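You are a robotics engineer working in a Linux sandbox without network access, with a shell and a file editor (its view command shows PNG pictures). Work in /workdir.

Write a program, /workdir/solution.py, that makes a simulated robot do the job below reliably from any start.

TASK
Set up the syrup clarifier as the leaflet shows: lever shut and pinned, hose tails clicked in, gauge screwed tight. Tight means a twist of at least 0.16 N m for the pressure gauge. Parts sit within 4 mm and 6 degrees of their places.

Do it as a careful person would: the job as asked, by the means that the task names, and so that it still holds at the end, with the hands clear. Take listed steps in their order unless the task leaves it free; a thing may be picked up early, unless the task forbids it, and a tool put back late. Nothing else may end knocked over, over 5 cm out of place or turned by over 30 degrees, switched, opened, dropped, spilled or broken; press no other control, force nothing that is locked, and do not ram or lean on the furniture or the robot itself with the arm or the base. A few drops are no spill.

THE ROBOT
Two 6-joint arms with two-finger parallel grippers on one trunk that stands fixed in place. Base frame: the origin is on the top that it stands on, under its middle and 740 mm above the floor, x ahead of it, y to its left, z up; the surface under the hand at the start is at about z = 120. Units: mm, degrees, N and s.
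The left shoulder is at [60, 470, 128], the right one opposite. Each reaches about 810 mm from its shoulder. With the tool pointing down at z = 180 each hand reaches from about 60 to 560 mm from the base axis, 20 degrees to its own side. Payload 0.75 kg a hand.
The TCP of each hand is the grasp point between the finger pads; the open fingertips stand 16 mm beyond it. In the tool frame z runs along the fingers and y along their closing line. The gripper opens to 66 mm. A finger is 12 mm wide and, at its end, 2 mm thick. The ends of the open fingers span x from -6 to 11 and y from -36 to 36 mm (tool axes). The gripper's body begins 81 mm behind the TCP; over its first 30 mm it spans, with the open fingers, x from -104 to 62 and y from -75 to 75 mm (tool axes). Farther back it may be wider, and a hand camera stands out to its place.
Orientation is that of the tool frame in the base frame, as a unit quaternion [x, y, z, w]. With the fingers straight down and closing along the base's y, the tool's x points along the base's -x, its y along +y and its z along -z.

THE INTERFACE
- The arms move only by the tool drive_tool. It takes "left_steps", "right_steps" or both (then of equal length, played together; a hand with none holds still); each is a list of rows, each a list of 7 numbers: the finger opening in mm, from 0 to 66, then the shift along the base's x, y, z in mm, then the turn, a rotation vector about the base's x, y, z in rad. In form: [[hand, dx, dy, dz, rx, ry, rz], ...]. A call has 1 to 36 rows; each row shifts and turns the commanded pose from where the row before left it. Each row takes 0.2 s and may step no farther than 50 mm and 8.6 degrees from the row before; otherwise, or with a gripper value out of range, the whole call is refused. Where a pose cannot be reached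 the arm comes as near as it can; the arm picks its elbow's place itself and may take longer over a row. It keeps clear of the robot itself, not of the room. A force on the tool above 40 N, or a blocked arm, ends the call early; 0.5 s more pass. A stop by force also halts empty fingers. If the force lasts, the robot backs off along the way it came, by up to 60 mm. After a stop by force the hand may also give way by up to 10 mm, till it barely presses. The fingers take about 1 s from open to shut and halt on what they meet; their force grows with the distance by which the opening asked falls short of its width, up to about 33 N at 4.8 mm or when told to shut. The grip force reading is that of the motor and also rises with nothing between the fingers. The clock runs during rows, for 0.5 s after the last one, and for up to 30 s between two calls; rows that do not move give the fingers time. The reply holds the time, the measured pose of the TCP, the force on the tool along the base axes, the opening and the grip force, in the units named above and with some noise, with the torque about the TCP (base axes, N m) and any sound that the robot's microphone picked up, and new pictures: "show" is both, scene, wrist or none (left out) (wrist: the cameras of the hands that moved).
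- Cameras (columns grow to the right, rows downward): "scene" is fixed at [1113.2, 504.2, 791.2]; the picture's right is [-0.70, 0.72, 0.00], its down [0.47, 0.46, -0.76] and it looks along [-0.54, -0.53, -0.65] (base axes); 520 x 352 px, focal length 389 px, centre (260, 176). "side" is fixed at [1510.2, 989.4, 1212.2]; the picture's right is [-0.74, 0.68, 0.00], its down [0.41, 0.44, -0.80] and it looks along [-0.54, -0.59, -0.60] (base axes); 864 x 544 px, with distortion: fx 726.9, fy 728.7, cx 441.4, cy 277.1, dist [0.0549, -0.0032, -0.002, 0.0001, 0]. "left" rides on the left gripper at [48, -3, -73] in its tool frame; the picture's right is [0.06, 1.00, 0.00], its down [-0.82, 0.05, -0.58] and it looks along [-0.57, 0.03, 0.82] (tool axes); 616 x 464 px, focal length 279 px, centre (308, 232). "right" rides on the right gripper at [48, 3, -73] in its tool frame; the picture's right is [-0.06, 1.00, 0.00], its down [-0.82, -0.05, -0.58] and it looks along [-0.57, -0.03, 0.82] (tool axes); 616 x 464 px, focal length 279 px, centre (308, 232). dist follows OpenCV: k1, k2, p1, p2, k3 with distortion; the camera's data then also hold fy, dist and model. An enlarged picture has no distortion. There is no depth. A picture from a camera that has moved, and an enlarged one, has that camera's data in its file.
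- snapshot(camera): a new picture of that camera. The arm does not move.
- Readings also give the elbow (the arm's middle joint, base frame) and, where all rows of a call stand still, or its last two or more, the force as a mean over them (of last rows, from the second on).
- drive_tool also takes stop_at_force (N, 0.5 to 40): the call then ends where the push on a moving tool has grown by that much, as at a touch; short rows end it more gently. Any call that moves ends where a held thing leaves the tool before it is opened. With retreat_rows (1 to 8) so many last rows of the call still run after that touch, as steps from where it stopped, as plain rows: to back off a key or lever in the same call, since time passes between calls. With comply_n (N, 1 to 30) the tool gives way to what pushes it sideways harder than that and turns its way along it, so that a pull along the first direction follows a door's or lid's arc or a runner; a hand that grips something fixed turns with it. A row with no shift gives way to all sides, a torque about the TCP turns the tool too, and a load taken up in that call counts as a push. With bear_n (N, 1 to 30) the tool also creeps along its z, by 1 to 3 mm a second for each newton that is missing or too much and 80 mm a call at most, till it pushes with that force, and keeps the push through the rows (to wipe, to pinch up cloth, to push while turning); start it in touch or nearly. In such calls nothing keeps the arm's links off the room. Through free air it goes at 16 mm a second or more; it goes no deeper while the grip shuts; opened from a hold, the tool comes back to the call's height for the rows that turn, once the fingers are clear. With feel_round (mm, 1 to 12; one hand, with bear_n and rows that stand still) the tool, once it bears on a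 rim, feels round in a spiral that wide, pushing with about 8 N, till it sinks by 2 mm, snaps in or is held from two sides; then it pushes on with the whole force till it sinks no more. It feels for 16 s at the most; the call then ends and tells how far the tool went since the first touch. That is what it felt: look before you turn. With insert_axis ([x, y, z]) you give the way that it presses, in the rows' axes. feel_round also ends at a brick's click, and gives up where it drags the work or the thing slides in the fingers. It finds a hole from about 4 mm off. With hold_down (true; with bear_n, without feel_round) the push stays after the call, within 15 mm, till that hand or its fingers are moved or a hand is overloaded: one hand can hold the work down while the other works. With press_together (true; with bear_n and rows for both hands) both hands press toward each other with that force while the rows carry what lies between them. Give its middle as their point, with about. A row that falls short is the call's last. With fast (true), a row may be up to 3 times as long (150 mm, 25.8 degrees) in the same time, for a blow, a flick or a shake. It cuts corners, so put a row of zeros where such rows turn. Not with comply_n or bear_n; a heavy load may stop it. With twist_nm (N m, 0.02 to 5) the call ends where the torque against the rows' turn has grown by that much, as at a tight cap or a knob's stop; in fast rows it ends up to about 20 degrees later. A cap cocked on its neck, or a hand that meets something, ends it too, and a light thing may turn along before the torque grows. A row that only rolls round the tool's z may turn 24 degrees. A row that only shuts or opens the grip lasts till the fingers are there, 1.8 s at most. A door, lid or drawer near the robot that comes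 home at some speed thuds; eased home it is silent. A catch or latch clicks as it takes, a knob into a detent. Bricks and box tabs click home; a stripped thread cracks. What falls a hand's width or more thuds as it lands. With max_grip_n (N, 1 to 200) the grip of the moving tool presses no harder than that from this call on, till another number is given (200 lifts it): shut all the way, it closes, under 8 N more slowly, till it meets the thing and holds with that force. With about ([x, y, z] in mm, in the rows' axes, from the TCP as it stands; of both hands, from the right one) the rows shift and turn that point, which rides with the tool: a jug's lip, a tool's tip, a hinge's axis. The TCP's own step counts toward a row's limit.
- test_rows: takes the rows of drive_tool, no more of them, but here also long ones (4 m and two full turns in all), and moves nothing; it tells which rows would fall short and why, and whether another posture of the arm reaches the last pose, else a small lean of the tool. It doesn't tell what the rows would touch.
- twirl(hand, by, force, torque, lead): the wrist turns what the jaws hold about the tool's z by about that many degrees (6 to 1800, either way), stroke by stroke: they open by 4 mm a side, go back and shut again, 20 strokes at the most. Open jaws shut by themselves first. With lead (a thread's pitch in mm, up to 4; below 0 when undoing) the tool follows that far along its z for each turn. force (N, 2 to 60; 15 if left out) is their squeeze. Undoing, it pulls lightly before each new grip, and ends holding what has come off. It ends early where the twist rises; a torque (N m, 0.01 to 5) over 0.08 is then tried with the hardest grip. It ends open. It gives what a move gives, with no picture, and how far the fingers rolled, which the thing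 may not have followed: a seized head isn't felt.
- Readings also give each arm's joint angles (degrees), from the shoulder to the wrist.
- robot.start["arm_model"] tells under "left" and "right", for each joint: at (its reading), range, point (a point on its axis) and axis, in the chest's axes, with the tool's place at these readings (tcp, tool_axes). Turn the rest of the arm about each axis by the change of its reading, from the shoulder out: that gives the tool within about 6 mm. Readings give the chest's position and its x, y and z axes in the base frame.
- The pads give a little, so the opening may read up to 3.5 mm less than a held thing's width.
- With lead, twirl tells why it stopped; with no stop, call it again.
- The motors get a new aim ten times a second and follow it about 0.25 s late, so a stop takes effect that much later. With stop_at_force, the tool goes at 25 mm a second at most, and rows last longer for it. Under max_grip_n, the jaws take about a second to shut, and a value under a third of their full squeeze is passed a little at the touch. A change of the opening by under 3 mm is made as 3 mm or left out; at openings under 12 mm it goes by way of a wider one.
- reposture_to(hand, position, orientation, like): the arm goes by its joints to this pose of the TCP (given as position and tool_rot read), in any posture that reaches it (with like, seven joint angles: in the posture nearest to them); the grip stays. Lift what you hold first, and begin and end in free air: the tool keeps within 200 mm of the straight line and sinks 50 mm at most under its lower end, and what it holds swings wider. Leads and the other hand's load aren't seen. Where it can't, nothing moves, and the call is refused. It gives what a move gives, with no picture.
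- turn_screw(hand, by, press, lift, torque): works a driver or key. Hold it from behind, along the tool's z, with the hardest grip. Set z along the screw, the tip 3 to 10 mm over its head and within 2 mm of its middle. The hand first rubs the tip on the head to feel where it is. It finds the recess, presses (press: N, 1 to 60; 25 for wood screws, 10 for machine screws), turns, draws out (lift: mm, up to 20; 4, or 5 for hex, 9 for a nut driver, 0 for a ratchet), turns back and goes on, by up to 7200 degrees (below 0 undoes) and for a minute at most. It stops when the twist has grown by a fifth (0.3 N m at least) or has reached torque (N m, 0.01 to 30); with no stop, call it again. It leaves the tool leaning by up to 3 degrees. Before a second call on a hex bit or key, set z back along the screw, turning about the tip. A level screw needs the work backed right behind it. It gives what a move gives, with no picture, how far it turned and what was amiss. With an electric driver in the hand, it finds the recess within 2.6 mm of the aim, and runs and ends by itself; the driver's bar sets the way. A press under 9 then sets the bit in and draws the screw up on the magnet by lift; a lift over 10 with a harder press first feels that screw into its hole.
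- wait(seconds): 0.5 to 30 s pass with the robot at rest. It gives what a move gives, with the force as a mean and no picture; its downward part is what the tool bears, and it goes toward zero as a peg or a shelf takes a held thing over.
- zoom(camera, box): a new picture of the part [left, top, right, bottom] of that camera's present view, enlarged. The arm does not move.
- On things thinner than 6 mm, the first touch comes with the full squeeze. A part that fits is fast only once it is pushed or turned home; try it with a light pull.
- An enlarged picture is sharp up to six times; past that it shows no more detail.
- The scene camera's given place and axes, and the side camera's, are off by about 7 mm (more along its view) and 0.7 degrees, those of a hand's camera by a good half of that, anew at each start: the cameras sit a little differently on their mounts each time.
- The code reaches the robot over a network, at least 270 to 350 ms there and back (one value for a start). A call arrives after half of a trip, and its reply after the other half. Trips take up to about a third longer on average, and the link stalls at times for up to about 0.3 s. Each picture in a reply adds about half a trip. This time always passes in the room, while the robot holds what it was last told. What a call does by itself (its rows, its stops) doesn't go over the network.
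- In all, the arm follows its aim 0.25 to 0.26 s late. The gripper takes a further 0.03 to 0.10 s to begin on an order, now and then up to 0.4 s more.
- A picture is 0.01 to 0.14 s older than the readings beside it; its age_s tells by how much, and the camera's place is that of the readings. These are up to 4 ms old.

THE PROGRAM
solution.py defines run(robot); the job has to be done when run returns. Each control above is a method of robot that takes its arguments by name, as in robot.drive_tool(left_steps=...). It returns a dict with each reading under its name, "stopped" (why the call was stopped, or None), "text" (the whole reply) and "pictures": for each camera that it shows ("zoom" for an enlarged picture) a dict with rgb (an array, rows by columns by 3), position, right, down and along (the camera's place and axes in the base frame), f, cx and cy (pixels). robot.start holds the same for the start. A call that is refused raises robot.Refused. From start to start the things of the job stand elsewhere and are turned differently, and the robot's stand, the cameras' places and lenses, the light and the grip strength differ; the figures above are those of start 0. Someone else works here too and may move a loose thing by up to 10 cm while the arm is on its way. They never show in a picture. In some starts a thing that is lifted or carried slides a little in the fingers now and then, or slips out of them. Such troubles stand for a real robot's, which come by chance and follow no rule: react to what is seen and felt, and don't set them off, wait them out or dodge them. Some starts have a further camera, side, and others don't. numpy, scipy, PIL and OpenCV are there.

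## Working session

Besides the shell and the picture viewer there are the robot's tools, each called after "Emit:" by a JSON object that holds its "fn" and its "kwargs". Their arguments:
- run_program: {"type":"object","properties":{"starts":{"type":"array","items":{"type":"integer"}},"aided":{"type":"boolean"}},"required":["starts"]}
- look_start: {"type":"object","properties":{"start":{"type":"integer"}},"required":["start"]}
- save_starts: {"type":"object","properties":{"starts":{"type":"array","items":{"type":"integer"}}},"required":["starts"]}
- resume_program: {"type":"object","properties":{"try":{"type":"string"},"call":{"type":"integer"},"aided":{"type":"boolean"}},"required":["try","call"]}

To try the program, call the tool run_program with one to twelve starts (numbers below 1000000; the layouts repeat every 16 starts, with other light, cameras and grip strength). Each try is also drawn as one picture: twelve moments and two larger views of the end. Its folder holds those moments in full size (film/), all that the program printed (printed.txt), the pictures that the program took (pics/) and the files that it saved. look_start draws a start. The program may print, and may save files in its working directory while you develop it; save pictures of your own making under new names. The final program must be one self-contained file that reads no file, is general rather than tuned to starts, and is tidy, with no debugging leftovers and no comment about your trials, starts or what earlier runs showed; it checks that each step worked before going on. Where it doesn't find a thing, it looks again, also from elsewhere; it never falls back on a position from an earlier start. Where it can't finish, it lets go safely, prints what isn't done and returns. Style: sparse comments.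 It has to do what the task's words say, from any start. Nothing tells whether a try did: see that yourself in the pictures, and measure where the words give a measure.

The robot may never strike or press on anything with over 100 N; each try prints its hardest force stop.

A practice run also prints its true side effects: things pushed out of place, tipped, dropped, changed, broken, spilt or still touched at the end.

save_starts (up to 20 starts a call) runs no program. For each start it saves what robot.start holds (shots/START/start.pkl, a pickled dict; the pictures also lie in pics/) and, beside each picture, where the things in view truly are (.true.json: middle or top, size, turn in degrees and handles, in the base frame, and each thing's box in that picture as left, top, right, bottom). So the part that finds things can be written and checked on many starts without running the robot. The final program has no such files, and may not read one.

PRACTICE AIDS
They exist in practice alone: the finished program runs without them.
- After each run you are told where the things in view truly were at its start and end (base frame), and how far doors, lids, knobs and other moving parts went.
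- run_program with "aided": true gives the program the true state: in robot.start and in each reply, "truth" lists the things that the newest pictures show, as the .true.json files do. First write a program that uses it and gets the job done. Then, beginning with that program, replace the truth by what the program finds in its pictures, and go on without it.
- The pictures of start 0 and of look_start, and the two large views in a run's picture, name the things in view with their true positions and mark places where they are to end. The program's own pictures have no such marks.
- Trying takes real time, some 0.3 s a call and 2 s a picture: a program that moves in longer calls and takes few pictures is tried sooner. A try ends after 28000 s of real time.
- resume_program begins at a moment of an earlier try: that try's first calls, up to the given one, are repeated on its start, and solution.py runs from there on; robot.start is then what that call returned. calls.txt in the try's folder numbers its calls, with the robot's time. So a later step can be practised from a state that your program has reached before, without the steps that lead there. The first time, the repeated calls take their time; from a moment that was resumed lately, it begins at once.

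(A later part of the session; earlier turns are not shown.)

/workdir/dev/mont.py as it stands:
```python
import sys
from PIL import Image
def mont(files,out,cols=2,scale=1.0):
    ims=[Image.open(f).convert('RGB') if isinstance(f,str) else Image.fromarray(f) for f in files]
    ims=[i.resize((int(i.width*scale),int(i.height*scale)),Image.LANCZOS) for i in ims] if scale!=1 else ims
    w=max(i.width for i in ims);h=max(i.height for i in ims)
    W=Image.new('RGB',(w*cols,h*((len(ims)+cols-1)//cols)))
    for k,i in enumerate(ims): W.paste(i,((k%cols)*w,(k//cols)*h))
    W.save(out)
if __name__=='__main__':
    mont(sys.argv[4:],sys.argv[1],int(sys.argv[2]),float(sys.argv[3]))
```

```bash
cd /workdir && cat src/f_press.py src/g_handling.py src/g_pan.py
```

```text
# ---------------------------------------------------------------- bringing the press within reach

OUTLINES = {'press': [(-95, -100), (143, -100), (165, 40), (143, 75), (-95, 75)], 'rack': rectangle(-150, 150, -78.5, 78.5),
            'tray': rectangle(-146, 38.6, -111, 111), 'leaflet': rectangle(-210, 210, -96.5, 96.5)}


def outline_of(name, T):
    return np.array(OUTLINES[name]) @ T[:2, :2].T + T[:2, 3]


def gaps(outline, others, places):
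    """The least gap, seen from above, between the other convex outlines and this one at each place."""
    least = np.inf
    for other in others:
        sides = np.r_[np.roll(outline, 1, 0) - outline, other - np.roll(other, 1, 0)]
        axes = sides[:, ::-1] * (-1, 1) / norm(sides)[:, None]
        least = np.minimum(least, ((other @ axes.T).min(0) - (outline @ axes.T).max(0) - places @ axes.T).max(-1))
    return least


def press_at(x, y, yaw):
    return flat(x, y, yaw) @ inv(at(*PRESS_MIDDLE))


def place_of(T):
    return np.r_[apply(T, PRESS_MIDDLE)[:2], yaw_of(T)]


# Points of the press with the distance from a shoulder up to which the work there is easy, and a weight.
REACH_FOR_STACK = [('left', (200, -175), 545, 1), ('right', (70, 164), 490, 1.2), ('left', PORT, 660, 0.5), ('right', PORT, 540, 0.3)]
REACH_FOR_GAUGE = [('left', PORT, 640, 1), ('right', PORT, 525, 1)]

# Where the press can be pinched: the point, the direction of the closing line and the thickness.
HANDLES = [*(((x, y, 103), 90, 7.4) for x in (24, 52, 80, 116) for y in (-58, 58)),
           *(((x, 0, 120), 90, 33) for x in (-74, -54)), *(((-16, y, 125), 0, 32) for y in (-56, -34, 34, 56)),
           ((138.5, 42, 110), 0, 7.5), ((138.5, -64, 113), 0, 7.5), ((118.3, -36, 126), 0, 48)]


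def neighbours(cell):
    return [outline_of(name, cell.where(name)) for name in ('rack', 'tray', 'leaflet')]


def awkwardness(needs, places, yaw):
    return sum(weight * np.maximum(0, norm(places + apply(press_at(0, 0, yaw), (*point, 0))[:2] - SHOULDERS[side][:2]) - easy) ** 2
               for side, point, easy, weight in needs)


def best_place(cell, needs, yaws):
    now, others = place_of(cell.frame('press')), neighbours(cell)
    places = np.mgrid[370:600:3, -130:100:3].reshape(2, -1).T
    options = []
    for yaw in yaws:
        tight = np.maximum(0, 10 - gaps(outline_of('press', press_at(0, 0, yaw)), others, places))
        cost = awkwardness(needs, places, yaw) + 30 * tight ** 2 + 1.5 * norm(places - now[:2]) + 2 * abs(wrap(yaw - now[2]))
        options.append((cost.min(), *places[cost.argmin()], yaw))
    return np.array(min(options)[1:], float)


def press_way(cell, goal):
    """Places (x, y, yaw) some 8 mm apart that lead the press to the goal, clear of its neighbours."""
    start, others, scale = place_of(cell.frame('press')), neighbours(cell), np.array([1, 1, 2.1])
    goal = np.r_[goal[:2], start[2] + wrap(goal[2] - start[2])]
    count = int(norm((goal - start) * scale) / 16) + 3

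    def faults(x):
        way = np.vstack([start, x.reshape(-1, 3), goal])
        room = np.array([[gaps(outline_of('press', press_at(0, 0, p[2])), [o], p[:2]) for o in others] for p in way[1:-1]])
        return np.r_[(np.diff(way, axis=0) * scale).ravel(), 2 * np.maximum(0, 10 - room).ravel(), 0.5 * np.maximum(0, way[:, 0] - 550)]

    way = np.vstack([start, least_squares(faults, np.linspace(start, goal, count)[1:-1].ravel(), diff_step=1e-3, max_nfev=25).x.reshape(-1, 3), goal])
    length = np.r_[0, np.cumsum(norm(np.diff(way, axis=0) * scale))]
    marks = np.linspace(0, length[-1], int(length[-1] / 8) + 2)
    return np.stack([np.interp(marks, length, way[:, j]) for j in range(3)], 1)


def choose_handles(cell, way):
    """A hold for each hand, far apart, that lasts as far along the way as can be. Gives them and that length."""
    poses, press = [press_at(*p) for p in way[::2]], [(cell.whole('press'), at(z=0))]
    around, options = cell.things('press'), {}
    for arm in (cell.left, cell.right):
        options[arm] = []
        for (point, closing, thick), tilt, cant, roll in itertools.product(HANDLES, range(-60, 61, 15), (0, -18, 18), (0, 180)):
            G = at(*point) @ leaning(closing + 90, tilt) @ rx(cant) @ rz(roll)
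            strains = list(itertools.takewhile(lambda s: s < 0.9, (strain(arm.side, P @ G) for P in poses)))
            if strains and strain(arm.side, poses[0] @ G @ at(z=-40)) < 1 and min(
                    clearance(cell.hand(thick + 16), G @ at(z=z), press) for z in (0, -20)) > 2:
                clear = lambda k: cell.room(arm, poses[k] @ G, around, thick + 16) > 10
                last = len(list(itertools.takewhile(clear, range(len(strains)))))
                if last > 1 or last == len(poses):
                    options[arm].append((G, thick, last, np.mean(strains[:last]) + abs(cant) / 12))

    def merit(pair):
        (A, _, last_a, strain_a), (B, _, last_b, strain_b) = pair
        apart = norm(A[:2, 3] - B[:2, 3])
        return min(last_a, last_b, 9) + min(apart, 200) / 12 + min(0, apart - 135) / 5 - 1.5 * (strain_a + strain_b)

    for a, b in sorted(itertools.product(*options.values()), key=merit, reverse=True):
        if min(clearance(cell.hand(a[1] + 16), a[0] @ at(z=z), [(cell.hand(b[1] + 16), b[0] @ at(z=z))]) for z in (0, -40)) > 15:
            return {cell.left: a[:2], cell.right: b[:2]}, min(len(way), 2 * min(a[2], b[2]))
    raise Trouble('the hands find no hold on the press')


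def drag(cell, holds, way):
    """Both hands take some of the press's weight and slide it along the way."""
    for arm, (G, thick) in holds.items():
        cell.travel(arm, cell.frame('press') @ G @ at(z=-40), thick + 16)
    cell.drive({arm: arm.line(cell.frame('press') @ G) for arm, (G, _) in holds.items()})
    cell.grip({arm: 0 for arm in holds})
    trace('held', [(arm.width, thick) for arm, (_, thick) in holds.items()])
    held = {arm: inv(cell.frame('press')) @ arm.pose for arm in holds}

    def felt():
        (a, b), (c, d) = [G[:3, 3] for G in held.values()], [arm.pose[:3, 3] for arm in held]
        return flat(*(c + d)[:2] / 2, bearing(d - c) - bearing(b - a)) @ at(*-(a + b)[:2] / 2)

    if all(arm.width > thick - 4.5 for arm, (_, thick) in holds.items()):
        for places in [way[:1], *np.array_split(way[1:], len(way) // 3 + 1), way[-1:], way[-1:]]:
            ways = {arm: [inverse(arm.side, at(z=9) @ press_at(*p) @ G) for p in places for _ in range(2)] for arm, G in held.items()}
            stopped = cell.drive(ways) if len(places) else None
            trace('drag', places[-1:], place_of(felt()), *[np.r_[arm.force, arm.aim[0] - arm.joints[0], arm.trim[0], arm.width] for arm in held])
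            if stopped:
                break
            for arm in held:
                lag = arm.aim[0] - arm.joints[0]
                arm.trim[0] = np.clip(arm.trim[0] + 1.5 * lag, -4.5 - lag, 4.5 - lag)
    cell.relax(*holds)
    cell.calibration.loosen('press', 3, 2, felt())
    cell.grip({arm: thick + 16 for arm, (_, thick) in holds.items()})
    cell.drive({arm: arm.line(arm.pose @ at(z=-45)) for arm in holds})


def bring_press(cell, needs, yaws):
    goal = best_place(cell, needs, yaws)
    for _ in range(8):
        off = place_of(cell.frame('press')) - goal
        trace('press off', goal, off)
        if norm(off[:2]) < 12 and abs(wrap(off[2])) < 4.5:
            return
        way = press_way(cell, goal)
        holds, length = choose_handles(cell, way)
        drag(cell, holds, way[:length])
        for arm in holds:
            cell.park(arm)
        cell.relocate('press')


# ---------------------------------------------------------------- taking and letting go

LOOSE_SPREAD = spread_of(2, 2, 2, 2.5, 2.5, 2.5)


def plan(cell, arm, name, grips, routes, opening, gap=1.5):
    """The easiest of the grips (cost, tool pose on the part) with one of its routes (cost, poses of the part), or None."""
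    X, obstacles, options = cell.where(name), cell.obstacles(arm, name), []
    for i, (cost, G) in enumerate(grips):
        here = max(strain(arm.side, T) for T in (X @ G, X @ G @ at(z=-40), at(z=30) @ X @ G))
        for extra, route in routes(G) if here < 1 else ():
            there = max(strain(arm.side, Y @ G) for Y in route)
            if there < 1:
                options.append((cost + extra + 0.6 * here + there, i, G, route))
    free, cramped = lambda poses: all(cell.room(arm, T, obstacles, opening, gap) >= gap for T in poses), set()
    for cost, i, G, route in sorted(options, key=lambda o: o[0]):
        if i in cramped or not free(X @ G @ at(z=z) for z in (0, -20, -40)):
            cramped.add(i)
        elif free([Y @ G for Y in route[::-1]] + [route[-1] @ G @ at(z=-25)]):
            trace('plan', name, cost, 'tilts', 180 - tilt_of(X @ G), 180 - tilt_of(route[-1] @ G), 'grip', G[:3, 3], G[:3, 2], 'to', route[-1][:3, 3])
            return G, route
    return None


def expect(cell, name, views, spread):
    """Makes sure that a part is about where it should be, and takes its pose from the views."""
    if cell.refit(name, views, spread) < 0.5 and cell.refit(name, views, 3 * spread, wide=True) < 0.4:
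        shot(f'missing{name}{cell.robot.n}', views[0], cell.things(), 1)
        raise Trouble(f'the {name} is not where it should be')


def take(cell, arm, name, G, thick, spare=10):
    """Goes to the part, looks at it once more, shuts on it and lifts it a little."""
    carrier, T = cell.parts[name][1], cell.where(name) @ G @ at(z=-45)
    cell.travel(arm, T, next((w for w in (66, 50) if cell.room(arm, T, cell.obstacles(arm), w) > 8), thick + spare))
    view = cell.look(arm.side, carrier) if carrier else cell.picture(arm.side)
    expect(cell, name, [view], spread_of(1.5, 1.5, 0.3, 0.5, 0.5, 0.5) if carrier else LOOSE_SPREAD)
    shot(f'take{name}{cell.robot.n}', view, cell.things(), 1)
    T = cell.where(name) @ G
    arm.grip(thick + spare)
    arm.move(T @ at(z=-22), 7)
    arm.settle(T @ at(z=-22), within=1.2, tries=2)
    arm.move(T, 5)
    arm.settle(T, within=1.2, tries=2)
    arm.grip(0)
    trace('take', name, arm.width, thick, untwist(inv(T) @ arm.pose))
    if not thick - 4 < arm.width < thick + 5:
        let_go(cell, arm, thick + spare)
        raise Trouble(f'the fingers missed the {name}')
    off = untwist(inv(arm.pose) @ T) * (1, 0, 1, 0, 1, 0)
    cell.put(name, arm.side, arm.pose @ twist(off) @ inv(G))
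    arm.load, arm.held = name, arm.width
    arm.move(at(z=32) @ forward(arm.side, arm.aim), 5)


def tool_for(cell, name, X):
    """The tool's pose that has the part in the hand at X."""
    return X @ inv(cell.parts[name][2])


def lower(cell, arm, poses, stride):
    """Lowers the held part through the poses in short calls, or till it touches. Gives how far above the last it is then."""
    way = []
    for X in poses:
        way += arm.line(tool_for(cell, arm.load, X), stride / 3, forward(arm.side, way[-1]) if way else None)
    lags = [0, 0]
    for i in range(0, len(way), 3):
        stopped = cell.drive({arm: way[i:i + 3]})
        lags.append(arm.pose[2, 3] - forward(arm.side, arm.aim)[2, 3])
        trace('     lower', cell.where(arm.load)[:3, 3] - X[:3, 3], lags[-1], arm.force)
        if stopped or lags[-1] > 9 or (i and lags[-1] > 4 and lags[-1] - lags[-2] > 0.5 * stride):
            break
    return cell.where(arm.load)[2, 3] - X[2, 3]


def let_go(cell, arm, opening, carrier=None, X=None, back=45):
    if arm.load:
        cell.put(arm.load, carrier, X)
        arm.load = None
    arm.grip(opening)
    arm.trim = np.zeros(6)
    arm.move(arm.pose @ at(z=-back), 10)


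def resting_places(cell, name, stances):
    """Routes that set the part down on the free table beyond the tray; the stances are as seen from the left shoulder."""
    shape, routes = cell.parts[name][0], []
    others = [(other, at(z=30) @ T) for other, T in cell.things(name)]
    for x, y, U in itertools.product((95, 140, 185), range(-90, 151, 40), stances):
        point = apply(cell.frame('tray'), (x, y, 0))
        Y = at(*point) @ rz(cell.left.radial(point)) @ U
        if x + shape.radius < 240 and clearance(shape, at(z=30) @ Y, others, 30) > 22:
            routes.append([at(z=45) @ Y, Y])
    return routes


def set_aside(cell, name, grips, routes, thick):
    """Moves a part with the left hand by one of the routes."""
    arm = cell.left
    found = plan(cell, arm, name, grips, lambda G: routes, thick + 10, 0.5)
    if not found:
        raise Trouble(f'the left hand finds no grip on the {name}')
    G, (above, Y) = found
    take(cell, arm, name, G, thick)
    expect(cell, name, [cell.picture('left')], LOOSE_SPREAD)
    cell.travel(arm, tool_for(cell, name, above))
    expect(cell, name, [cell.picture('left')], LOOSE_SPREAD)
    arm.move(tool_for(cell, name, at(z=10) @ Y), 7)
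    lower(cell, arm, [at(z=1) @ Y], 3)
    let_go(cell, arm, thick + 12, None, Y)


# ---------------------------------------------------------------- the drip pan

TAB_GRIPS = [(abs(tilt - 35) / 200 + roll / 900, at(0, -76.7, 27) @ leaning(azimuth, tilt, roll) @ at(z=-8))
             for azimuth in (0, 180) for tilt in range(0, 66, 5) for roll in (0, 180)]
WALL_GRIPS = [(0.6 + abs(y + 10) / 100 + tilt / 200 + roll / 900,
               at(x, y, 3.5 + 8.5 * np.sin(np.radians(tilt)) * (0.2 if roll else 1)) @ leaning(azimuth, tilt, roll) @ at(z=-16))
              for x in (-32.7, 32.7) for y in (-45, -10, 25) for azimuth in (-90, 90) for tilt in range(0, 51, 10) for roll in (0, 180)]


def pan_at(cell, x, y, z, yaw=0):
    """The pan's pose with the middle of its nose at this point of the press."""
    return cell.frame('press') @ at(x, y, z) @ rz(yaw) @ at(y=-75.4)


def pan_routes(cell):
    return [((10 - end) / 60 + yaw / 300 + (down + 45) / 50,
             [pan_at(cell, 42, -92, 125, yaw), pan_at(cell, 42, -92, 22, yaw), pan_at(cell, 39, down, 15), pan_at(cell, 37, end, 5.2)])
            for yaw in (15, 30, 45) for down in (-45, -30) for end in (10, 0, -10, -20)]


def stage_pan(cell):
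    """Lays the pan out of the press's way, turned so that the left hand can take its tab from the side."""
    seek(cell, 'pan')
    wanted = [G @ at(z=z) for _, G in TAB_GRIPS if G[0, 2] < -0.7 and G[0, 2] > -0.84 and G[2, 0] < 0 for z in (0, -45)]
    routes = [(max(strain('left', route[-1] @ G) for G in wanted), route)
              for route in resting_places(cell, 'pan', [rz(yaw) for yaw in range(135, 226, 15)])]
    set_aside(cell, 'pan', TAB_GRIPS + WALL_GRIPS, sorted(routes, key=lambda r: r[0])[:25], 2)


def lay_pan(cell):
    """Sets the pan down with its nose in the guide."""
    arm = cell.left
    routes = pan_routes(cell)
    found = plan(cell, arm, 'pan', TAB_GRIPS, lambda G: routes, 12)
    if not found:
        stage_pan(cell)
        raise Trouble('the pan lay out of reach')
    G, route = found
    above, outside, inside, end = [inv(cell.frame('press')) @ Y for Y in route]
    take(cell, arm, 'pan', G, 2.6)
    expect(cell, 'pan', [cell.picture('left')], LOOSE_SPREAD)
    cell.travel(arm, tool_for(cell, 'pan', cell.frame('press') @ above))
    for Y in (outside, inside):
        expect(cell, 'pan', [cell.look('left', 'press')], LOOSE_SPREAD)
        if arm.move(tool_for(cell, 'pan', cell.frame('press') @ Y), 7):
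            raise Trouble('the pan caught on its way in')
    arm.settle(tool_for(cell, 'pan', cell.frame('press') @ inside), apply(cell.parts['pan'][2], (0, 75, 0)))
    short = lower(cell, arm, [at(z=-9) @ cell.frame('press') @ inside], 4)
    arm.move(tool_for(cell, 'pan', cell.frame('press') @ at(z=min(short, 3) + 0.5) @ end), 4)
    let_go(cell, arm, 12, 'press')


def see_pan(cell):
    """The pan's pose against its place in the press."""
    P = cell.frame('press')
    cell.watch(cell.left, apply(cell.where('pan'), [(0, -77, 30), (0, -40, 10)]), 220, P[:3, :3] @ (-0.5, 0.5, -1))
    view = cell.look('left', 'press')
    expect(cell, 'pan', [view], spread_of(2, 3, 1, 2, 1, 2))
    shot(f'seepan{cell.robot.n}', view, cell.things(), 1)
    X = inv(cell.frame('press') @ PAN_HOME) @ cell.where('pan')
    trace('pan at', untwist(X))
    return X


def choose_push(cell, y):
    """A finger's stance behind the tab and the opening that let it push the pan farthest from y. Gives them and that end."""
    arm, home, obstacles, options = cell.left, cell.frame('press') @ PAN_HOME, cell.obstacles(cell.left, 'pan'), []
    for azimuth, tilt, roll in itertools.product(range(150, 211, 10), range(20, 71, 10), (0, 20, -20, 40, -45, -90)):
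        for opening in (0, 66) if roll > -45 else (0,):
            G = at(0, -78, 18) @ leaning(azimuth, tilt, roll) @ at(-3.5, opening / 2, -16)
            if strain('left', home @ at(y=y - 18) @ G) < 1:
                back = next(d for d in itertools.count() if clearance(cell.hand(opening), at(y=-d, z=200) @ G, [(PAN, at(z=200))], 1) > 0)
                G = at(y=0.5 - back) @ G
                options.append((max(strain('left', home @ at(y=v) @ G) for v in (0, y - 12)) + back / 30, G, opening))
    for end in np.arange(0, y + 1, -12):
        for cost, G, opening in sorted(options, key=lambda o: o[0]):
            if cost < 1.5 and all(cell.room(arm, home @ at(y=v) @ G, obstacles, opening, 5) > 4 for v in (end + 2, (end + y) / 2, y - 12)):
                trace('push', G[:3, 3], G[:3, 2], cost, opening, end)
                return G, opening, end
    raise Trouble('the left hand finds no room to push the pan')


def push_pan(cell, y):
    """A finger pushes the tab toward the back stop."""
    arm, home = cell.left, cell.frame('press') @ PAN_HOME
    G, opening, end = choose_push(cell, y)
    start = home @ at(y=y - 12) @ G
    cell.travel(arm, start @ at(z=-45), opening)
    arm.move(start, 8)
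    arm.settle(start, within=1.5, tries=2)
    arm.move(home @ at(y=end + 1) @ G, 4)
    arm.trim = arm.trim + arm.lead(4 * home[:3, 1])
    cell.drive({arm: [arm.aim] * 2})
    trace('pushed', apply(inv(home), arm.pose[:3, 3]) - G[:3, 3])
    cell.put('pan', 'press', home @ at(y=min(0, apply(inv(home), arm.pose[:3, 3])[1] - G[1, 3])))
    arm.trim = np.zeros(6)
    arm.move(home @ at(y=end - 14) @ G, 7)
    arm.move(home @ at(y=end - 14) @ G @ at(z=-45), 10)


def slide_pan(cell):
    if cell.parts['pan'][1] != 'press':
        seek(cell, 'pan')
        lay_pan(cell)
    for _ in range(5):
        X = see_pan(cell)
        if X[1, 3] > -2 and tilt_of(X) < 3:
            return
        push_pan(cell, X[1, 3])
    raise Trouble('the pan does not go home')
```

```bash
cd /workdir && cat src/h_plates.py src/j_lever.py src/k_plugs.py src/z_trace.py
```

```text
# ---------------------------------------------------------------- the plates

CAM_FACE = 86.7


def plate_grips(tab):
    return [(tilt / 70, at(0, tab - 4, 8.5) @ leaning(-90, tilt) @ at(-3.5, 0, -16)) for tilt in np.arange(15, 63, 2.5)]


def hung(cell, x, z=0.0):
    """A plate's pose so high above its place at x; higher up it leans toward the right arm, which eases the reach."""
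    lean = np.interp(z, (26, 88, 120), (0, 8, 14))
    return cell.frame('press') @ at(x, max(0, z - 95), 101) @ rx(-lean) @ at(z=PRESS_TOP + z - 101)


def hanging(cell):
    """The plates in the press, from the head on."""
    names = [name for name, (shape, carrier, _) in cell.parts.items() if carrier == 'press' and shape in PLATES.values()]
    return sorted(names, key=lambda name: cell.parts[name][2][0, 3])


def close_up(cell):
    """Notes that the plates in the press are now face to face. Gives the length of the stack."""
    filled = 0
    for name in hanging(cell):
        half = cell.parts[name][0].high[0]
        cell.put(name, 'press', hung(cell, filled + half))
        filled += 2 * half
    return filled


def watch_stack(cell):
    P = cell.frame('press')
    avoid = [(Shape([box(-40, 130, -80, 200, 100, 420)], 20), P)]
    cell.watch(cell.left, apply(P, [(50, -50, 250), (50, 50, 250), (50, 0, 150), (0, 0, 135)]), 290, P[:3, :3] @ (-1, 0, -0.6), avoid)


def entry_for(cell, half):
    """Where a plate can go down behind the others, and where these end."""
    end = max([0] + [cell.parts[n][2][0, 3] + cell.parts[n][0].high[0] for n in hanging(cell)])
    return min(end + half + 12, (end + CAM_FACE) / 2), end


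def shove(cell, name, z):
    """Pushes the stack up to the head with the plate in the hand."""
    arm = cell.right
    X = hung(cell, close_up(cell) + cell.parts[name][0].high[0], z)
    arm.move(tool_for(cell, name, X), 3)
    trim, arm.trim = arm.trim, arm.trim + arm.lead(-3 * X[:3, 0])
    cell.drive({arm: [arm.aim] * 2})
    trace('  shoved', untwist(inv(X) @ cell.where(name)), arm.force)
    arm.trim = trim
    arm.move(tool_for(cell, name, X @ at(3)), 3)


def hang_plate(cell, name):
    """Lowers the plate in the right hand between the rails, closes up the stack with it, and hangs it as near as the fingers allow."""
    arm, half = cell.right, cell.parts[name][0].high[0]
    go = lambda x, z, step: arm.move(tool_for(cell, name, hung(cell, x, z)), step)
    cell.travel(arm, tool_for(cell, name, hung(cell, entry_for(cell, half)[0], 135)))
    for _ in range(3):
        x, end = entry_for(cell, half)
        view = cell.look('left', 'press')
        expect(cell, name, [view], spread_of(0.7, 2, 2, 3, 0.5, 0.5))
        shot(f'{name}a{cell.robot.n}', view, cell.things())
        go(x, 126, 5)
        arm.settle(tool_for(cell, name, hung(cell, x, 126)), apply(cell.parts[name][2], (0, 0, -100)), 1.2, 2)
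        if lower(cell, arm, [hung(cell, x, z) for z in (95, 88, 57, 26)], 14) < 7:
            if hanging(cell):
                shove(cell, name, 26)
            obstacles, x = cell.obstacles(arm), close_up(cell) + half + 0.5
            places = sorted(itertools.product(np.arange(x, CAM_FACE - half - 3), (1, 4, 7)), key=lambda p: p[0] + 2 * p[1])
            free = lambda x, z: clearance(cell.hand(2 * half + 3), tool_for(cell, name, hung(cell, x, z)), obstacles, 1) > 0
            x, z = next((p for p in places if free(*p)), places[-1])
            go(x, 26, 4)
            short = lower(cell, arm, [hung(cell, x, z - 2)], 8)
            trace('hung', name, x, z, short, untwist(inv(hung(cell, x)) @ cell.where(name)))
            if short < 6:
                return let_go(cell, arm, 2 * half + 5, 'press', hung(cell, x))
        arm.trim = np.zeros(6)
        for z in (88, 95, 135):
            go(x, z, 10)
    raise Trouble(f'the {name} does not go between the rails')


def choose_plate(cell, kind):
    half, tab, _ = PLATE_KINDS[kind]
    names = [n for n, (_, carrier, _) in cell.parts.items() if n.startswith(kind) and carrier == 'rack']
    name, x = names[-1 if kind == 'pad' else 0], entry_for(cell, half)[0]
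    route = [at(z=115) @ cell.where(name)] + [hung(cell, x, z) for z in (135, 95, 57, 30)]
    found = plan(cell, cell.right, name, plate_grips(tab), lambda G: [(0, route)], 2 * half + 6, 0.5)
    if not found:
        raise Trouble(f'the right hand finds no grip on the {name}')
    return name, found[0]


def stack_plates(cell):
    arm = cell.right
    watch_stack(cell)
    for kind in STACK[len(hanging(cell)):]:
        name, G = choose_plate(cell, kind)
        take(cell, arm, name, G, 2 * PLATE_KINDS[kind][0])
        arm.move(at(z=100) @ forward('right', arm.aim), 12)
        hang_plate(cell, name)
        view = cell.look('left', 'press')
        expect(cell, name, [view], spread_of(2, 1.5, 0.7, 0.5, 1.5, 1))
        shot(f'{name}b{cell.robot.n}', view, cell.things())
    cell.park(arm)


# ---------------------------------------------------------------- the lever


def lever_at(cell, angle):
    return cell.frame('press') @ at(*PIVOT) @ rz(angle)


def see_lever(cell):
    """The lever's angle, as the left hand's camera finds it."""
    for direction in ((0.2, -0.2, -1), (0.6, -0.1, -1)):
        marks = apply(cell.frame('press'), [(105, 0, 139), (105, -70, 139), (170, 0, 139)])
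        cell.watch(cell.left, marks, 210, direction)
        view = cell.look('left', 'press')
        red, top = colour_score(view.image, 'red'), [(x, y, 139) for x in range(0, 70, 5) for y in (-7, 0, 7)]
        redness = lambda a: cv2.remap(red, view.project(apply(lever_at(cell, a), top))[None].astype(np.float32), None, cv2.INTER_LINEAR).mean()
        cell.put('lever', 'press', lever_at(cell, max(np.arange(LEVER_SHUT - 3, LEVER_OPEN + 3), key=redness)))
        if cell.observe(view, 'press') and cell.refit('lever', [view], spread_of(0.4, 0.4, 0.4, 0.05, 0.05, 4)) > 0.4:
            angle = yaw_of(cell.parts['lever'][2])
            cell.put('lever', 'press', lever_at(cell, angle))
            shot(f'lever{angle:.0f}', view, cell.things(), 1)
            return angle
    raise Trouble('the lever is not to be seen')


def choose_brace(cell, arm, near, hands):
    """A hold on the press near a point of it, clear of the other hand's poses. Gives its cost, pose and thickness."""
    P, obstacles, options = cell.frame('press'), cell.things(), []
    for (point, closing, thick), tilt, cant, roll in itertools.product(HANDLES, range(-60, 61, 10), range(-30, 31, 10), (0, 180)):
        G = at(*point) @ leaning(closing + 90, tilt) @ rx(cant) @ rz(roll) @ at(z=-4)
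        effort = max(strain(arm.side, P @ G @ at(z=z)) for z in (0, -40))
        if effort < 0.9:
            options.append((effort + abs(cant) / 40 + abs(tilt) / 150 + norm(np.subtract(point[:2], near)) / 60, G, thick))
    for cost, G, thick in sorted(options, key=lambda o: o[0]):
        if all(cell.room(arm, P @ G @ at(z=z), obstacles, thick + 14, 3) > 1 for z in (0, -20, -40)) and cell.room(arm, P @ G, hands, thick) > 12:
            return cost, G, thick
    raise Trouble(f'the {arm.side} hand finds no hold on the press')


def swing_lever(cell, arm, helper, angle, end, stride):
    """One hand holds the press; the other turns the lever, pushing harder where it sticks."""
    grips = [(tilt / 150, at(KNOB, 0, 156) @ leaning(azimuth, tilt, roll) @ at(z=-4))
             for tilt in range(5, 76, 10) for azimuth in range(0, 360, 15) for roll in (0, 180)]
    arc = [lever_at(cell, a) for a in np.linspace(angle, end, 5)]
    cell.park(helper)
    found = plan(cell, arm, 'lever', grips, lambda G: [(0, arc)], 36, 2.5)
    if not found:
        raise Trouble(f'the {arm.side} hand finds no grip on the lever')
    G = found[0]
    near = apply(at(*PIVOT) @ rz(end), (KNOB, 0, 0))[:2]
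    cost, B, thick = choose_brace(cell, helper, near, [(cell.hand(36), X @ G @ at(z=z)) for X in arc for z in (0, -45)])
    trace('brace', cost, B[:3, 3], B[:3, 2])
    cell.travel(arm, cell.where('lever') @ G @ at(z=-45), 44)
    cell.travel(helper, cell.frame('press') @ B @ at(z=-40), thick + 14)
    cell.drive({arm: arm.line(cell.where('lever') @ G, 7), helper: helper.line(cell.frame('press') @ B, 7)})
    cell.grip({arm: 0, helper: 0})
    knob = apply(inv(G), (KNOB, 0, 156))
    force, held = 0, helper.joints
    while arm.width > 15 and helper.width > thick - 3 and force < 32 and angle > end + 4:
        target = max(angle - stride, end)
        push = -force * lever_at(cell, (angle + target) / 2)[:3, 1]
        arm.trim, helper.trim = arm.lead(push, knob), helper.lead(-0.6 * push - (0, 0, 8 + 0.3 * force))
        stopped = cell.drive({arm: [inverse(arm.side, lever_at(cell, a) @ G) for a in np.linspace(angle, target, 5)[1:]], helper: [held]})
        last, angle = angle, bearing(apply(inv(lever_at(cell, 0)) @ arm.pose, knob))
        trace('lever', target, angle, force, 'F', arm.force @ lever_at(cell, angle)[:3, :3], helper.force @ lever_at(cell, angle)[:3, :3], apply(inv(lever_at(cell, angle)) @ arm.pose, knob), helper.pose[:3, 3] - forward(helper.side, held)[:3, 3], helper.width)
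        if stopped or norm(helper.pose[:2, 3] - forward(helper.side, held)[:2, 3]) > 12:
            break
        force = force + 3 if last - angle < 4 else max(0, force + min(0, angle - target - 2))
    cell.relax(arm, helper)
    let_go(cell, arm, 44)
    let_go(cell, helper, thick + 14)
    cell.put('lever', 'press', lever_at(cell, angle))
    cell.park(cell.right)


def shut_lever(cell):
    for _ in range(4):
        angle = see_lever(cell)
        trace('lever at', angle, place_of(cell.frame('press')))
        if angle < LEVER_SHUT + 1.5:
            return close_up(cell)
        if angle > LEVER_OPEN - 6:
            swing_lever(cell, cell.right, cell.left, angle, angle - 18, 2)
        else:
            swing_lever(cell, cell.left, cell.right, angle, LEVER_SHUT - 7, 12)
    raise Trouble('the lever does not shut')


# ---------------------------------------------------------------- pin, tails and gauge


def round_grips(height, depth, tilts, spins=range(0, 360, 15)):
    """Grips across an upright part, with the fingers' ends so deep beyond its axis."""
    return [(abs(tilt - 25) / 100 + roll / 900, at(z=height) @ leaning(spin, tilt, roll) @ at(-3.5, 0, depth - 16))
            for tilt in tilts for spin in spins for roll in (0, 180)]


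TAIL_GRIPS = round_grips(8.5, 4, range(10, 71, 10))
GAUGE_GRIPS = round_grips(DIAL + 3, 9, range(10, 71, 10), (0, 180))
PIN_GRIPS = round_grips(8.5, 4, range(10, 81, 10), range(0, 360, 10))


def seat_routes(cell, mouth):
    """For a grip, the ways of the part down into a mouth on the press, turned to suit the left arm."""
    S = cell.frame('press') @ mouth

    def routes(G):
        for aside in range(-45, 46, 15):
            Y = S @ rz(cell.left.radial(S[:3, 3]) + aside - bearing((S @ G)[:3, 2]))
            yield abs(aside) / 120, [at(z=45) @ Y, Y]
    return routes


def sight(cell, name, seat):
    """Looks at a part and its seat with both hands' cameras. Gives the seat's pose as the left hand sees it."""
    P, shape, others, views, presses = cell.frame('press'), cell.whole('press'), cell.things('press'), [], []
    middle = (apply(P @ seat, (0, 0, -8)) + apply(cell.where(name), cell.parts[name][0].middle)) / 2
    for camera in SHOULDERS:
        view, spread = cell.picture(camera, middle, 60), spread_of(1.5, 1.5, 1.5, 0.15, 0.15, 0.15)
        U, _, share = fit(shape, P, [view], spread, others, (12, 8, 5, 3, 2.5))
        if share < 0.5:
            U, _, share = best_fit(shape, [U] + align(shape, P, view, 4 * spread, others), [view], 4 * spread, others)
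        trace('   seat', camera, share, untwist(inv(P) @ U))
        if share > 0.35:
            presses.append(U)
            shift = presses[0] @ inv(U)
            view.pose, view.hands = shift @ view.pose, [(hand, shift @ T) for hand, T in view.hands]
            views.append(view)
    if not views:
        raise Trouble('the press is not where it was')
    try:
        expect(cell, name, views, spread_of(2, 2, 2, 3, 3, 3))
    finally:
        for view in views:
            shot(f'{name}{cell.robot.n}{view.camera}', view, cell.things(), 1)
    return presses[0] @ seat


def lower_into(cell, name, seat):
    """Brings the part in the left hand down into its seat. Gives the seat's pose as that hand sees it."""
    arm, length = cell.left, -cell.parts[name][0].low[2]
    above = lambda S, z: tool_for(cell, name, S @ at(z=length + z))
    cell.travel(arm, above(cell.frame('press') @ seat, 25))
    cell.look('right', 'press')
    for _ in range(3):
        arm.move(above(cell.frame('press') @ seat, 9), 5)
        S = sight(cell, name, seat)
        for height in (4, 2.5, 2, 2, 2):
            arm.move(above(S, height), 3)
            arm.settle(above(S, height), apply(cell.parts[name][2], (0, 0, -length)), within=0.5, tries=3)
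            S = sight(cell, name, seat)
            tip = apply(inv(S) @ cell.where(name), (0, 0, -length))
            trace('  tip', tip, tilt_of(inv(S) @ cell.where(name)))
            if norm(tip[:2]) < 0.6 and height < 4:
                break
        short = lower(cell, arm, [S @ at(z=max(0, length - 14) - 2)], 3)
        if short < 7:
            return S
        arm.trim = np.zeros(6)
    raise Trouble(f'the {name} does not go into its seat')


def press_home(cell, name, S, forces):
    """Pushes the part down its seat, ever harder. Gives whether it clicked."""
    arm, cell.sounds = cell.left, []
    arm.move(tool_for(cell, name, S), 2)
    trim = arm.trim.copy()
    for force in forces:
        arm.trim = trim + arm.lead(np.array([0, 0, -force]), cell.parts[name][2][:3, 3])
        stopped = cell.drive({arm: [arm.aim] * 2})
        trace('  push', force, untwist(inv(S) @ cell.where(name)), arm.force, cell.sounds)
        if stopped or cell.sounds:
            break
    return bool(cell.sounds)


def watch_seat(cell, G, seat):
    T = cell.frame('press') @ seat
    across = rz(cell.left.radial(T[:3, 3]) + 90)[:3, 0] - (0, 0, 0.6)
    avoid = [(cell.hand(30), at(z=z) @ T @ G) for z in (0, 40, 80)]
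    cell.watch(cell.right, apply(T, [(0, 0, 0), (0, 0, 10), (0, 0, 20)]), 220, across, avoid)


def stage_small(cell, name, grips, thick):
    """Lays a small part down near the left arm, its tip pointing away from it."""
    low = cell.parts[name][0].high[0]
    stances = [rz(yaw) @ at(z=low) @ ry(-90) @ rz(spin) for yaw in (-30, 0, 30) for spin in range(0, 360, 30)]
    routes = [(abs(norm(route[-1][:2, 3] - SHOULDERS['left'][:2]) - 480) / 200, route) for route in resting_places(cell, name, stances)]
    set_aside(cell, name, grips, sorted(routes, key=lambda r: r[0])[:108], thick)


def plug(cell, name, grips, mouth, thick):
    """Takes a part and lowers it into its seat. Gives the seat on the press and its pose as the left hand sees it."""
    arm = cell.left
    cell.park(cell.right)
    if cell.parts[name][1] != 'tray':
        seek(cell, name)
    found = plan(cell, arm, name, grips, seat_routes(cell, mouth), thick + 8, 0.5)
    if not found:
        stage_small(cell, name, grips, thick)
        seek(cell, name)
        found = plan(cell, arm, name, grips, seat_routes(cell, mouth), thick + 8, 0.5)
    if not found:
        raise Trouble(f'the left hand finds no grip on the {name}')
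    G, seat = found[0], inv(cell.frame('press')) @ found[1][-1]
    watch_seat(cell, G, seat)
    take(cell, arm, name, G, thick)
    return seat, lower_into(cell, name, seat)


def release(cell, name, seat, opening):
    """Lets go of a seated part. Gives its pose against its seat."""
    cell.relax(cell.left)
    let_go(cell, cell.left, opening, 'press', cell.frame('press') @ seat)
    S = sight(cell, name, seat)
    X = inv(S) @ cell.where(name)
    trace('seated', name, untwist(X))
    cell.put(name, 'press', cell.frame('press') @ seat)
    return X


def fit_pin(cell):
    seat, S = plug(cell, 'pin', PIN_GRIPS, at(*PIN_HOLE, 139), 16.2)
    lower(cell, cell.left, [S], 3)
    press_home(cell, 'pin', S, (4, 8))
    release(cell, 'pin', seat, 26)


def fit_tail(cell, colour):
    seat, S = plug(cell, colour, TAIL_GRIPS, at(*SOCKETS[colour], 142), 19)
    clicked = press_home(cell, colour, S, range(6, 37, 5))
    trace('clicked', clicked)
    release(cell, colour, seat, 29)


def fit_gauge(cell):
    arm, mouth = cell.left, at(*PORT, 139.7)
    cell.park(cell.right)
    if cell.parts['gauge'][1] == 'tray' and not plan(cell, arm, 'gauge', GAUGE_GRIPS, seat_routes(cell, mouth), 28, 0.5):
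        bring_press(cell, REACH_FOR_GAUGE, range(70, 131, 3))
    seat, S = plug(cell, 'gauge', GAUGE_GRIPS, mouth, 20)
    press_home(cell, 'gauge', S, (3, 6))
    T = forward('left', arm.aim)
    turned = lambda a: S @ rz(-a) @ inv(S) @ T
    angles = list(itertools.takewhile(lambda a: strain('left', turned(a)) < 1, range(0, 31, 5)))
    cell.drive({arm: [inverse('left', turned(a)) for a in angles or [0]]})
    release(cell, 'gauge', seat @ rz(yaw_of(inv(S) @ cell.where('gauge'))), 36)


def choose_stroke(cell):
    """A grip on the gauge, by its faces or its rim, with the angle through which the right hand can turn it."""
    X, options = cell.where('gauge'), []
    for spin, tilt, roll in itertools.product((0, 90, 180, 270), range(10, 56, 5), (0, 180)):
        G = at(z=DIAL) @ leaning(spin, tilt, roll) @ at(z=-2)
        if strain('right', X @ G @ at(z=-45)) < 1:
            angles = list(itertools.takewhile(lambda a: strain('right', X @ rz(-a) @ G) < 0.95, range(0, 95, 5)))
            if len(angles) > 2:
                options.append((tilt / 30 - len(angles), G, 41.8 if spin % 180 else 20, angles[-1]))
    obstacles = cell.obstacles(cell.right, 'gauge')
    for _, G, thick, by in sorted(options, key=lambda o: o[0]):
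        if all(cell.room(cell.right, X @ rz(-a) @ G, obstacles, 58, 4) > 3 for a in np.linspace(0, by, 5)):
            return G, thick, by
    raise Trouble('the right hand finds no grip on the gauge')


def stroke(cell):
    """Turns the gauge on clockwise. Gives whether it has come up tight."""
    arm, (G, thick, by) = cell.right, choose_stroke(cell)
    cell.travel(arm, cell.where('gauge') @ G @ at(z=-45), 58)
    cell.look('right', 'press')
    X = cell.where('gauge')
    arm.move(X @ G, 7)
    arm.settle(X @ G, (0, 0, 0), within=1.0, tries=2)
    arm.grip(0)
    width, angle, torque, tight = arm.width, 0, 0, False
    trace('stroke', thick, width, by, 180 - tilt_of(G))
    while abs(width - thick) < 5 and angle < by and not tight:
        angle = min(by, angle + (2 if torque > 0.18 else 5))
        stopped = cell.drive({arm: [inverse('right', X @ rz(-angle) @ G)]})
        turned = -yaw_of(inv(X) @ arm.pose @ inv(G))
        torque = cell.readings['right_moment'][2]
        trace('   turn', angle, turned, np.array(cell.readings['right_moment']), arm.force, arm.width, cell.sounds)
        tight = torque > 0.45 and angle - turned > 1.5
        if stopped:
            break
    cell.put('gauge', 'press', X @ rz(yaw_of(inv(X) @ arm.pose @ inv(G))))
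    cell.relax(arm)
    let_go(cell, arm, 58)
    return tight


def tighten_gauge(cell):
    cell.park(cell.left)
    for _ in range(30):
        if stroke(cell):
            return cell.park(cell.right)
    raise Trouble('the gauge does not come up tight')


TRACE = [None]


def trace(*items):
    with np.printoptions(suppress=True, precision=2, linewidth=200):
        print(*(round(i, 2) if isinstance(i, float) else i for i in items), file=TRACE[0] or open('trace.txt', 'a'))


def shot(name, view, items, k=1.5):
    im = cv2.resize(view.rgb, None, fx=k, fy=k, interpolation=cv2.INTER_CUBIC)
    for j, (m, T) in enumerate(items):
        i, u, n = view.outline(m, T, items[:j] + items[j + 1:])
        for a, b in zip(u, n):
            a = (a + .5) * k - .5
            t = np.array([b[1], -b[0]]) * 0.8
            cv2.line(im, tuple(((a - t) * 16).astype(int)), tuple(((a + t) * 16).astype(int)), (255, 0, 255), 1, cv2.LINE_AA, 4)
    cv2.imwrite(name.replace(' ', '_') + '.png', im[..., ::-1])
```

```bash
cd /workdir && tail -12 runs/031_start0/trace.txt; cat dev/t22.py; cat dev/t33.py; cat dev/truth.py; cat dev/par.sh; grep -n "lever\|brace" runs/022_start9/*.txt | head -80
```

```text
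hung end 7 76.5 1 1.86 [-0.05 -0.91  0.86 -0.74  0.35  0.01]
observe press left False 2.65 0.75 [-0.13 -0.16 -0.16 -0.08  0.03  0.02]
refit end 7 0.95 [ 0.45 -1.37  0.31 -0.01  0.32 -0.  ]
   travel right False [1.24 0.29 1.51]
CHECKPOINT plates call 466 t 882.8
   travel left False [-0.97  0.7   0.56]
observe press left False 3.05 0.76 [-0.42  0.35  0.52  0.05 -0.11  0.15]
observe press left False 0.99 0.7 [ 0.06  0.07  0.38  0.05 -0.14  0.01]
refit lever 0.78 [-0.15  0.08  0.13 -0.   -0.01  2.01]
lever at 30.01 [471.86  -3.27 111.16]
   travel left False [ 0.01 -0.92  2.01]
plan lever 0.74 tilts 55.0 55.0 grip [ 77.48   2.32 158.29] [ 0.58 -0.58 -0.57] to [431.07  67.48   0.  ]
from truth import *
cell,n,st=pickle.load(open('/workdir/runs/013_start9/ck_press.pkl','rb'))
P=cell.frame('press'); arm=cell.right
grips = [(tilt / 150, at(KNOB, 0, 156) @ leaning(azimuth, tilt, roll) @ at(z=-4)) for tilt in range(5, 66, 10) for azimuth in range(0, 360, 15) for roll in (0, 180)]
arc = [lever_at(cell, a) for a in np.linspace(30, 8, 3)]
G = best_grip(cell, arm, 'lever', grips, arc, 36)
print('G',G[:3,2],G[:3,0])
hands=[(cell.hand(36), X @ G @ at(z=z)) for X in arc for z in (0, -45)]
arm=cell.left; obstacles=cell.things()
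for point,closing,thick in [((118.3,-36,126),0,48),((138.5,-60,113),0,7.5),((138.5,42,110),0,7.5)]:
    out=[]
    for tilt, cant, roll in itertools.product(range(-60, 61, 10), range(-30, 31, 10), (0, 180)):
        B = at(*point) @ leaning(closing + 90, tilt) @ rx(cant) @ rz(roll) @ at(z=-4)
        e=max(strain(arm.side, P @ B @ at(z=z)) for z in (0, -40))
        if e<0.9: out.append((tilt,cant,roll,e,cell.room(arm,P@B,obstacles,thick+12),cell.room(arm,P@B,hands,thick)))
    out=np.array(out); print(point,len(out)); print(out[np.argsort(-np.minimum(out[:,4]*4,out[:,5]))[:5]])
from truth import *
import io
for s in map(int,sys.argv[1:]):
    cell=c=offline(s); lib.TRACE[0]=io.StringIO(); out=[]
    goal=best_place(c,REACH_FOR_STACK,range(100,131,3)); c.calibration.loosen('press',0,0,press_at(*goal))
    for kind in STACK:
        half=PLATE_KINDS[kind][0]
        try:
            name,G=choose_plate(c,kind); X=c.where(name); x=entry_for(c,half)[0]
            a=max(strain('right',T) for T in (X@G,X@G@at(z=-40),at(z=115)@X@G)); b=max(strain('right',hung(c,x,z)@G) for z in (135,95,57,30))
            out.append(f'{180-tilt_of(G):.0f}:{a:.1f}/{b:.1f}')
        except Trouble as e:
            out.append('NONE'); name=[n for n,(_,k,_) in c.parts.items() if n.startswith(kind) and k=='rack'][-1 if kind=='pad' else 0]
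        c.put(name,'press',hung(c,close_up(c)+half+2))
    print(s,*out)
import sys,json,glob; sys.path.insert(0,'/workdir/dev')
from harness import *
from mont import mont
lib.TRACE[0]=sys.stdout
np.set_printoptions(suppress=True,precision=2,linewidth=200)
def truth(s):
    d={}
    for f in sorted(glob.glob(f'/workdir/shots/{s}/pics/*.true.json')):
        j=json.load(open(f)); j=j if isinstance(j,list) else j.get('things',j)
        for t in j: d.setdefault(t['name'],t)
    return d
def start(s): return pickle.load(open(f'/workdir/shots/{s}/start.pkl','rb'))
if __name__=='__main__':
    for s in range(16):
        d=truth(s); print(s,{k:(v['centre'],v.get('yaw')) for k,v in d.items() if 'clarifier' in k or 'tray' in k or 'stand' in k}); 
    print(sorted({k for s in range(16) for k in truth(s)}))
    print(truth(5)['clarifier leaflet'],truth(5)['lock pin'],truth(5)['syrup clarifier'])
def offline(s,cls=Cell):
    L=pickle.load(open('/workdir/dev/layouts.pkl','rb'))[s]
    class R: pass
    R.start=start(s); c=cls(R)
    for k in REGIONS: c.calibration.loosen(k,0,0,L[k])
    c.parts['leaflet']=(LEAFLET,None,L['leaflet'])
    for a in (c.left,c.right):
        T=PARKED[a.side]; c.readings[a.side+'_position']=T[:3,3]; c.readings[a.side+'_tool_rot']=Rotation.from_matrix(T[:3,:3]).as_quat(); a.halt()
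    return c
#!/bin/bash
# usage: par.sh script args... (appends starts 0-7 / 8-15)
export OMP_NUM_THREADS=1 OPENBLAS_NUM_THREADS=1; cd /workdir/dev
python3 "$@" 0 1 2 3 4 5 6 7 > /tmp/a.txt 2>&1 & python3 "$@" 8 9 10 11 12 13 14 15 > /tmp/b.txt 2>&1; wait; cat /tmp/a.txt /tmp/b.txt
runs/022_start9/printed.txt:4:refit lever 0.68 [-0.13  0.09  0.07 -0.   -0.01  1.8 ]
runs/022_start9/printed.txt:5:lever at 29.8 [481.07  10.27 109.15]
runs/022_start9/printed.txt:7:grip lever 0.33 0.37 55.0
runs/022_start9/printed.txt:8:brace 2.94 [119.67 -37.88 129.26] [-0.34  0.47 -0.81]
runs/022_start9/printed.txt:11:lever 27.8 28.83 0 F [-2.6  11.25  5.1 ] [-6.51 -2.63 10.2 ] [ 77.65  -0.   156.62] [-0.84  0.71 -0.  ] 54.6 [0.1]
runs/022_start9/printed.txt:12:lever 26.83 27.91 3 F [-3.16 12.5   0.9 ] [-6.24 -4.45  9.9 ] [ 78.44   0.   156.79] [-1.14  1.19 -0.12] 54.6 [0.1]
runs/022_start9/printed.txt:13:lever 25.91 27.2 6 F [-4.27 19.98  2.5 ] [-6.44 -6.28 11.1 ] [ 79.4    0.   156.63] [-1.34  1.39 -0.23] 54.7 [0.2]
runs/022_start9/printed.txt:14:lever 25.2 26.47 9 F [-3.29 22.66  1.6 ] [ 0.87 -5.03  7.3 ] [ 80.02   0.   156.69] [-1.57  1.79 -0.25] 54.7 [0.2]
runs/022_start9/printed.txt:15:lever 24.47 25.39 12 F [-3.67 25.78  0.3 ] [-2.96 -9.71 10.5 ] [ 81.32  -0.   156.56] [-1.86  2.48 -0.26] 54.9 [0.2]
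runs/022_start9/printed.txt:16:lever 23.39 21.14 15 F [ 4.1   4.52 -3.9 ] [ 1.51 -8.89 10.2 ] [ 81.62  -0.   156.55] [-2.47  2.17 -0.26] 54.7 [5.2]
runs/022_start9/printed.txt:17:lever 19.14 18.8 10.75 F [ 0.34  8.24 -3.2 ] [ -5.23 -11.26  13.6 ] [ 81.7    0.   156.73] [-2.55  2.16 -0.36] 54.7 [7.8]
runs/022_start9/printed.txt:18:lever 16.8 15.67 13.75 F [ 3.67  4.75 -3.6 ] [ 4.01 -6.32  8.2 ] [ 82.04   0.   156.61] [-2.55  2.17 -0.26] 54.9 [10.9]
runs/022_start9/printed.txt:23:refit lever 0.76 [-0.15 -0.13  0.09  0.   -0.01  1.49]
runs/022_start9/printed.txt:24:lever at 18.49 [474.98  12.08 106.76]
runs/022_start9/printed.txt:25:grip lever 0 0.23 35.0
runs/022_start9/printed.txt:26:brace 2.58 [-16.69 -53.47 128.02] [ 0.17 -0.63 -0.75]
runs/022_start9/printed.txt:29:lever 6.49 8.13 0 F [-5.29  0.25  1.2 ] [  8.78 -20.28   4.2 ] [ 79.16  -0.   155.12] [-0.19 -0.02 -0.09] 35.5 [22.4]
runs/022_start9/printed.txt:30:lever -3.87 -2.12 0 F [-3.16 -1.03  1.7 ] [ 13.02 -18.6    4.4 ] [ 79.37  -0.   155.19] [-0.19 -0.12 -0.2 ] 35.5 [32.9]
runs/022_start9/printed.txt:31:lever -14.12 -12.77 0 F [-4.46 -2.1   0.2 ] [ 16.02 -14.65   3.7 ] [ 79.28  -0.   155.15] [-0.3  -0.22 -0.2 ] 35.5 [43.5]
runs/022_start9/printed.txt:32:lever -24.77 -23.73 0 F [-3.26 -2.21  0.4 ] [ 17.08 -12.02   2.6 ] [ 79.48   0.   155.24] [-0.39 -0.23 -0.19] 35.5 [54.6]
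runs/022_start9/printed.txt:33:lever -35.73 -34.29 0 F [3.87 6.99 0.5 ] [19.52 -7.68  2.9 ] [ 79.61   0.   155.32] [-0.5  -0.32 -0.21] 35.5 [65.1]
runs/022_start9/printed.txt:34:lever -46.29 -45.18 0 F [2.25 9.29 1.4 ] [19.75 -4.77  2.9 ] [ 79.5    0.   155.38] [-0.49 -0.23 -0.49] 35.5 [76.2]
runs/022_start9/printed.txt:35:lever -57.18 -56.0 0 F [-0.64  6.32  0.4 ] [20.07  1.67  1.6 ] [ 79.77  -0.   155.44] [-0.5  -0.33 -0.5 ] 35.5 [87.1]
runs/022_start9/printed.txt:36:lever -68.0 -66.48 0 F [-1.56  6.04  0.6 ] [19.09  3.35  3.1 ] [ 79.6  -0.  155.4] [-0.5  -0.33 -0.5 ] 35.5 [97.8]
runs/022_start9/printed.txt:37:lever -78.48 -77.31 0 F [-3.45  6.08  0.2 ] [18.58  7.88  2.4 ] [ 79.75  -0.   155.5 ] [-0.6  -0.42 -0.49] 35.5 [108.5]
runs/022_start9/printed.txt:38:lever -89.31 -87.89 0 F [-4.25  6.74  0.1 ] [16.72 10.88  2.2 ] [ 79.72   0.   155.64] [-0.6  -0.42 -0.49] 35.5 [119.2]
runs/022_start9/printed.txt:39:lever -97.0 -90.91 0 F [-10.2   15.68   2.2 ] [11.9   7.85  3.4 ] [ 81.27   0.   155.24] [-0.13 -1.82 -0.61] 35.5 [120.0]
runs/022_start9/printed.txt:40:lever -97.0 -92.32 3 F [-9.85 16.27  0.2 ] [11.97  7.97  5.5 ] [ 81.53   0.   155.21] [-0.06 -2.89 -0.59] 35.5 [120.0]
runs/022_start9/printed.txt:41:lever -97.0 -92.76 6 F [-9.42 19.66  0.3 ] [10.64  5.9   8.  ] [ 81.55   0.   155.19] [-0.06 -2.89 -0.69] 35.5 [120.0]
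runs/022_start9/printed.txt:42:lever -97.0 -93.92 9 F [-8.45 19.16  0.6 ] [ 7.53 -0.69  3.8 ] [ 81.77   0.   154.87] [-0.07 -3.39 -0.91] 35.5 [120.0]
runs/022_start9/printed.txt:47:refit lever 0.81 [-0.1  -0.03  0.02  0.   -0.   -0.92]
runs/022_start9/printed.txt:48:lever at -89.92 [475.41   9.53 105.15]
runs/022_start9/printed.txt:49:CHECKPOINT lever call 163 t 444.7
```

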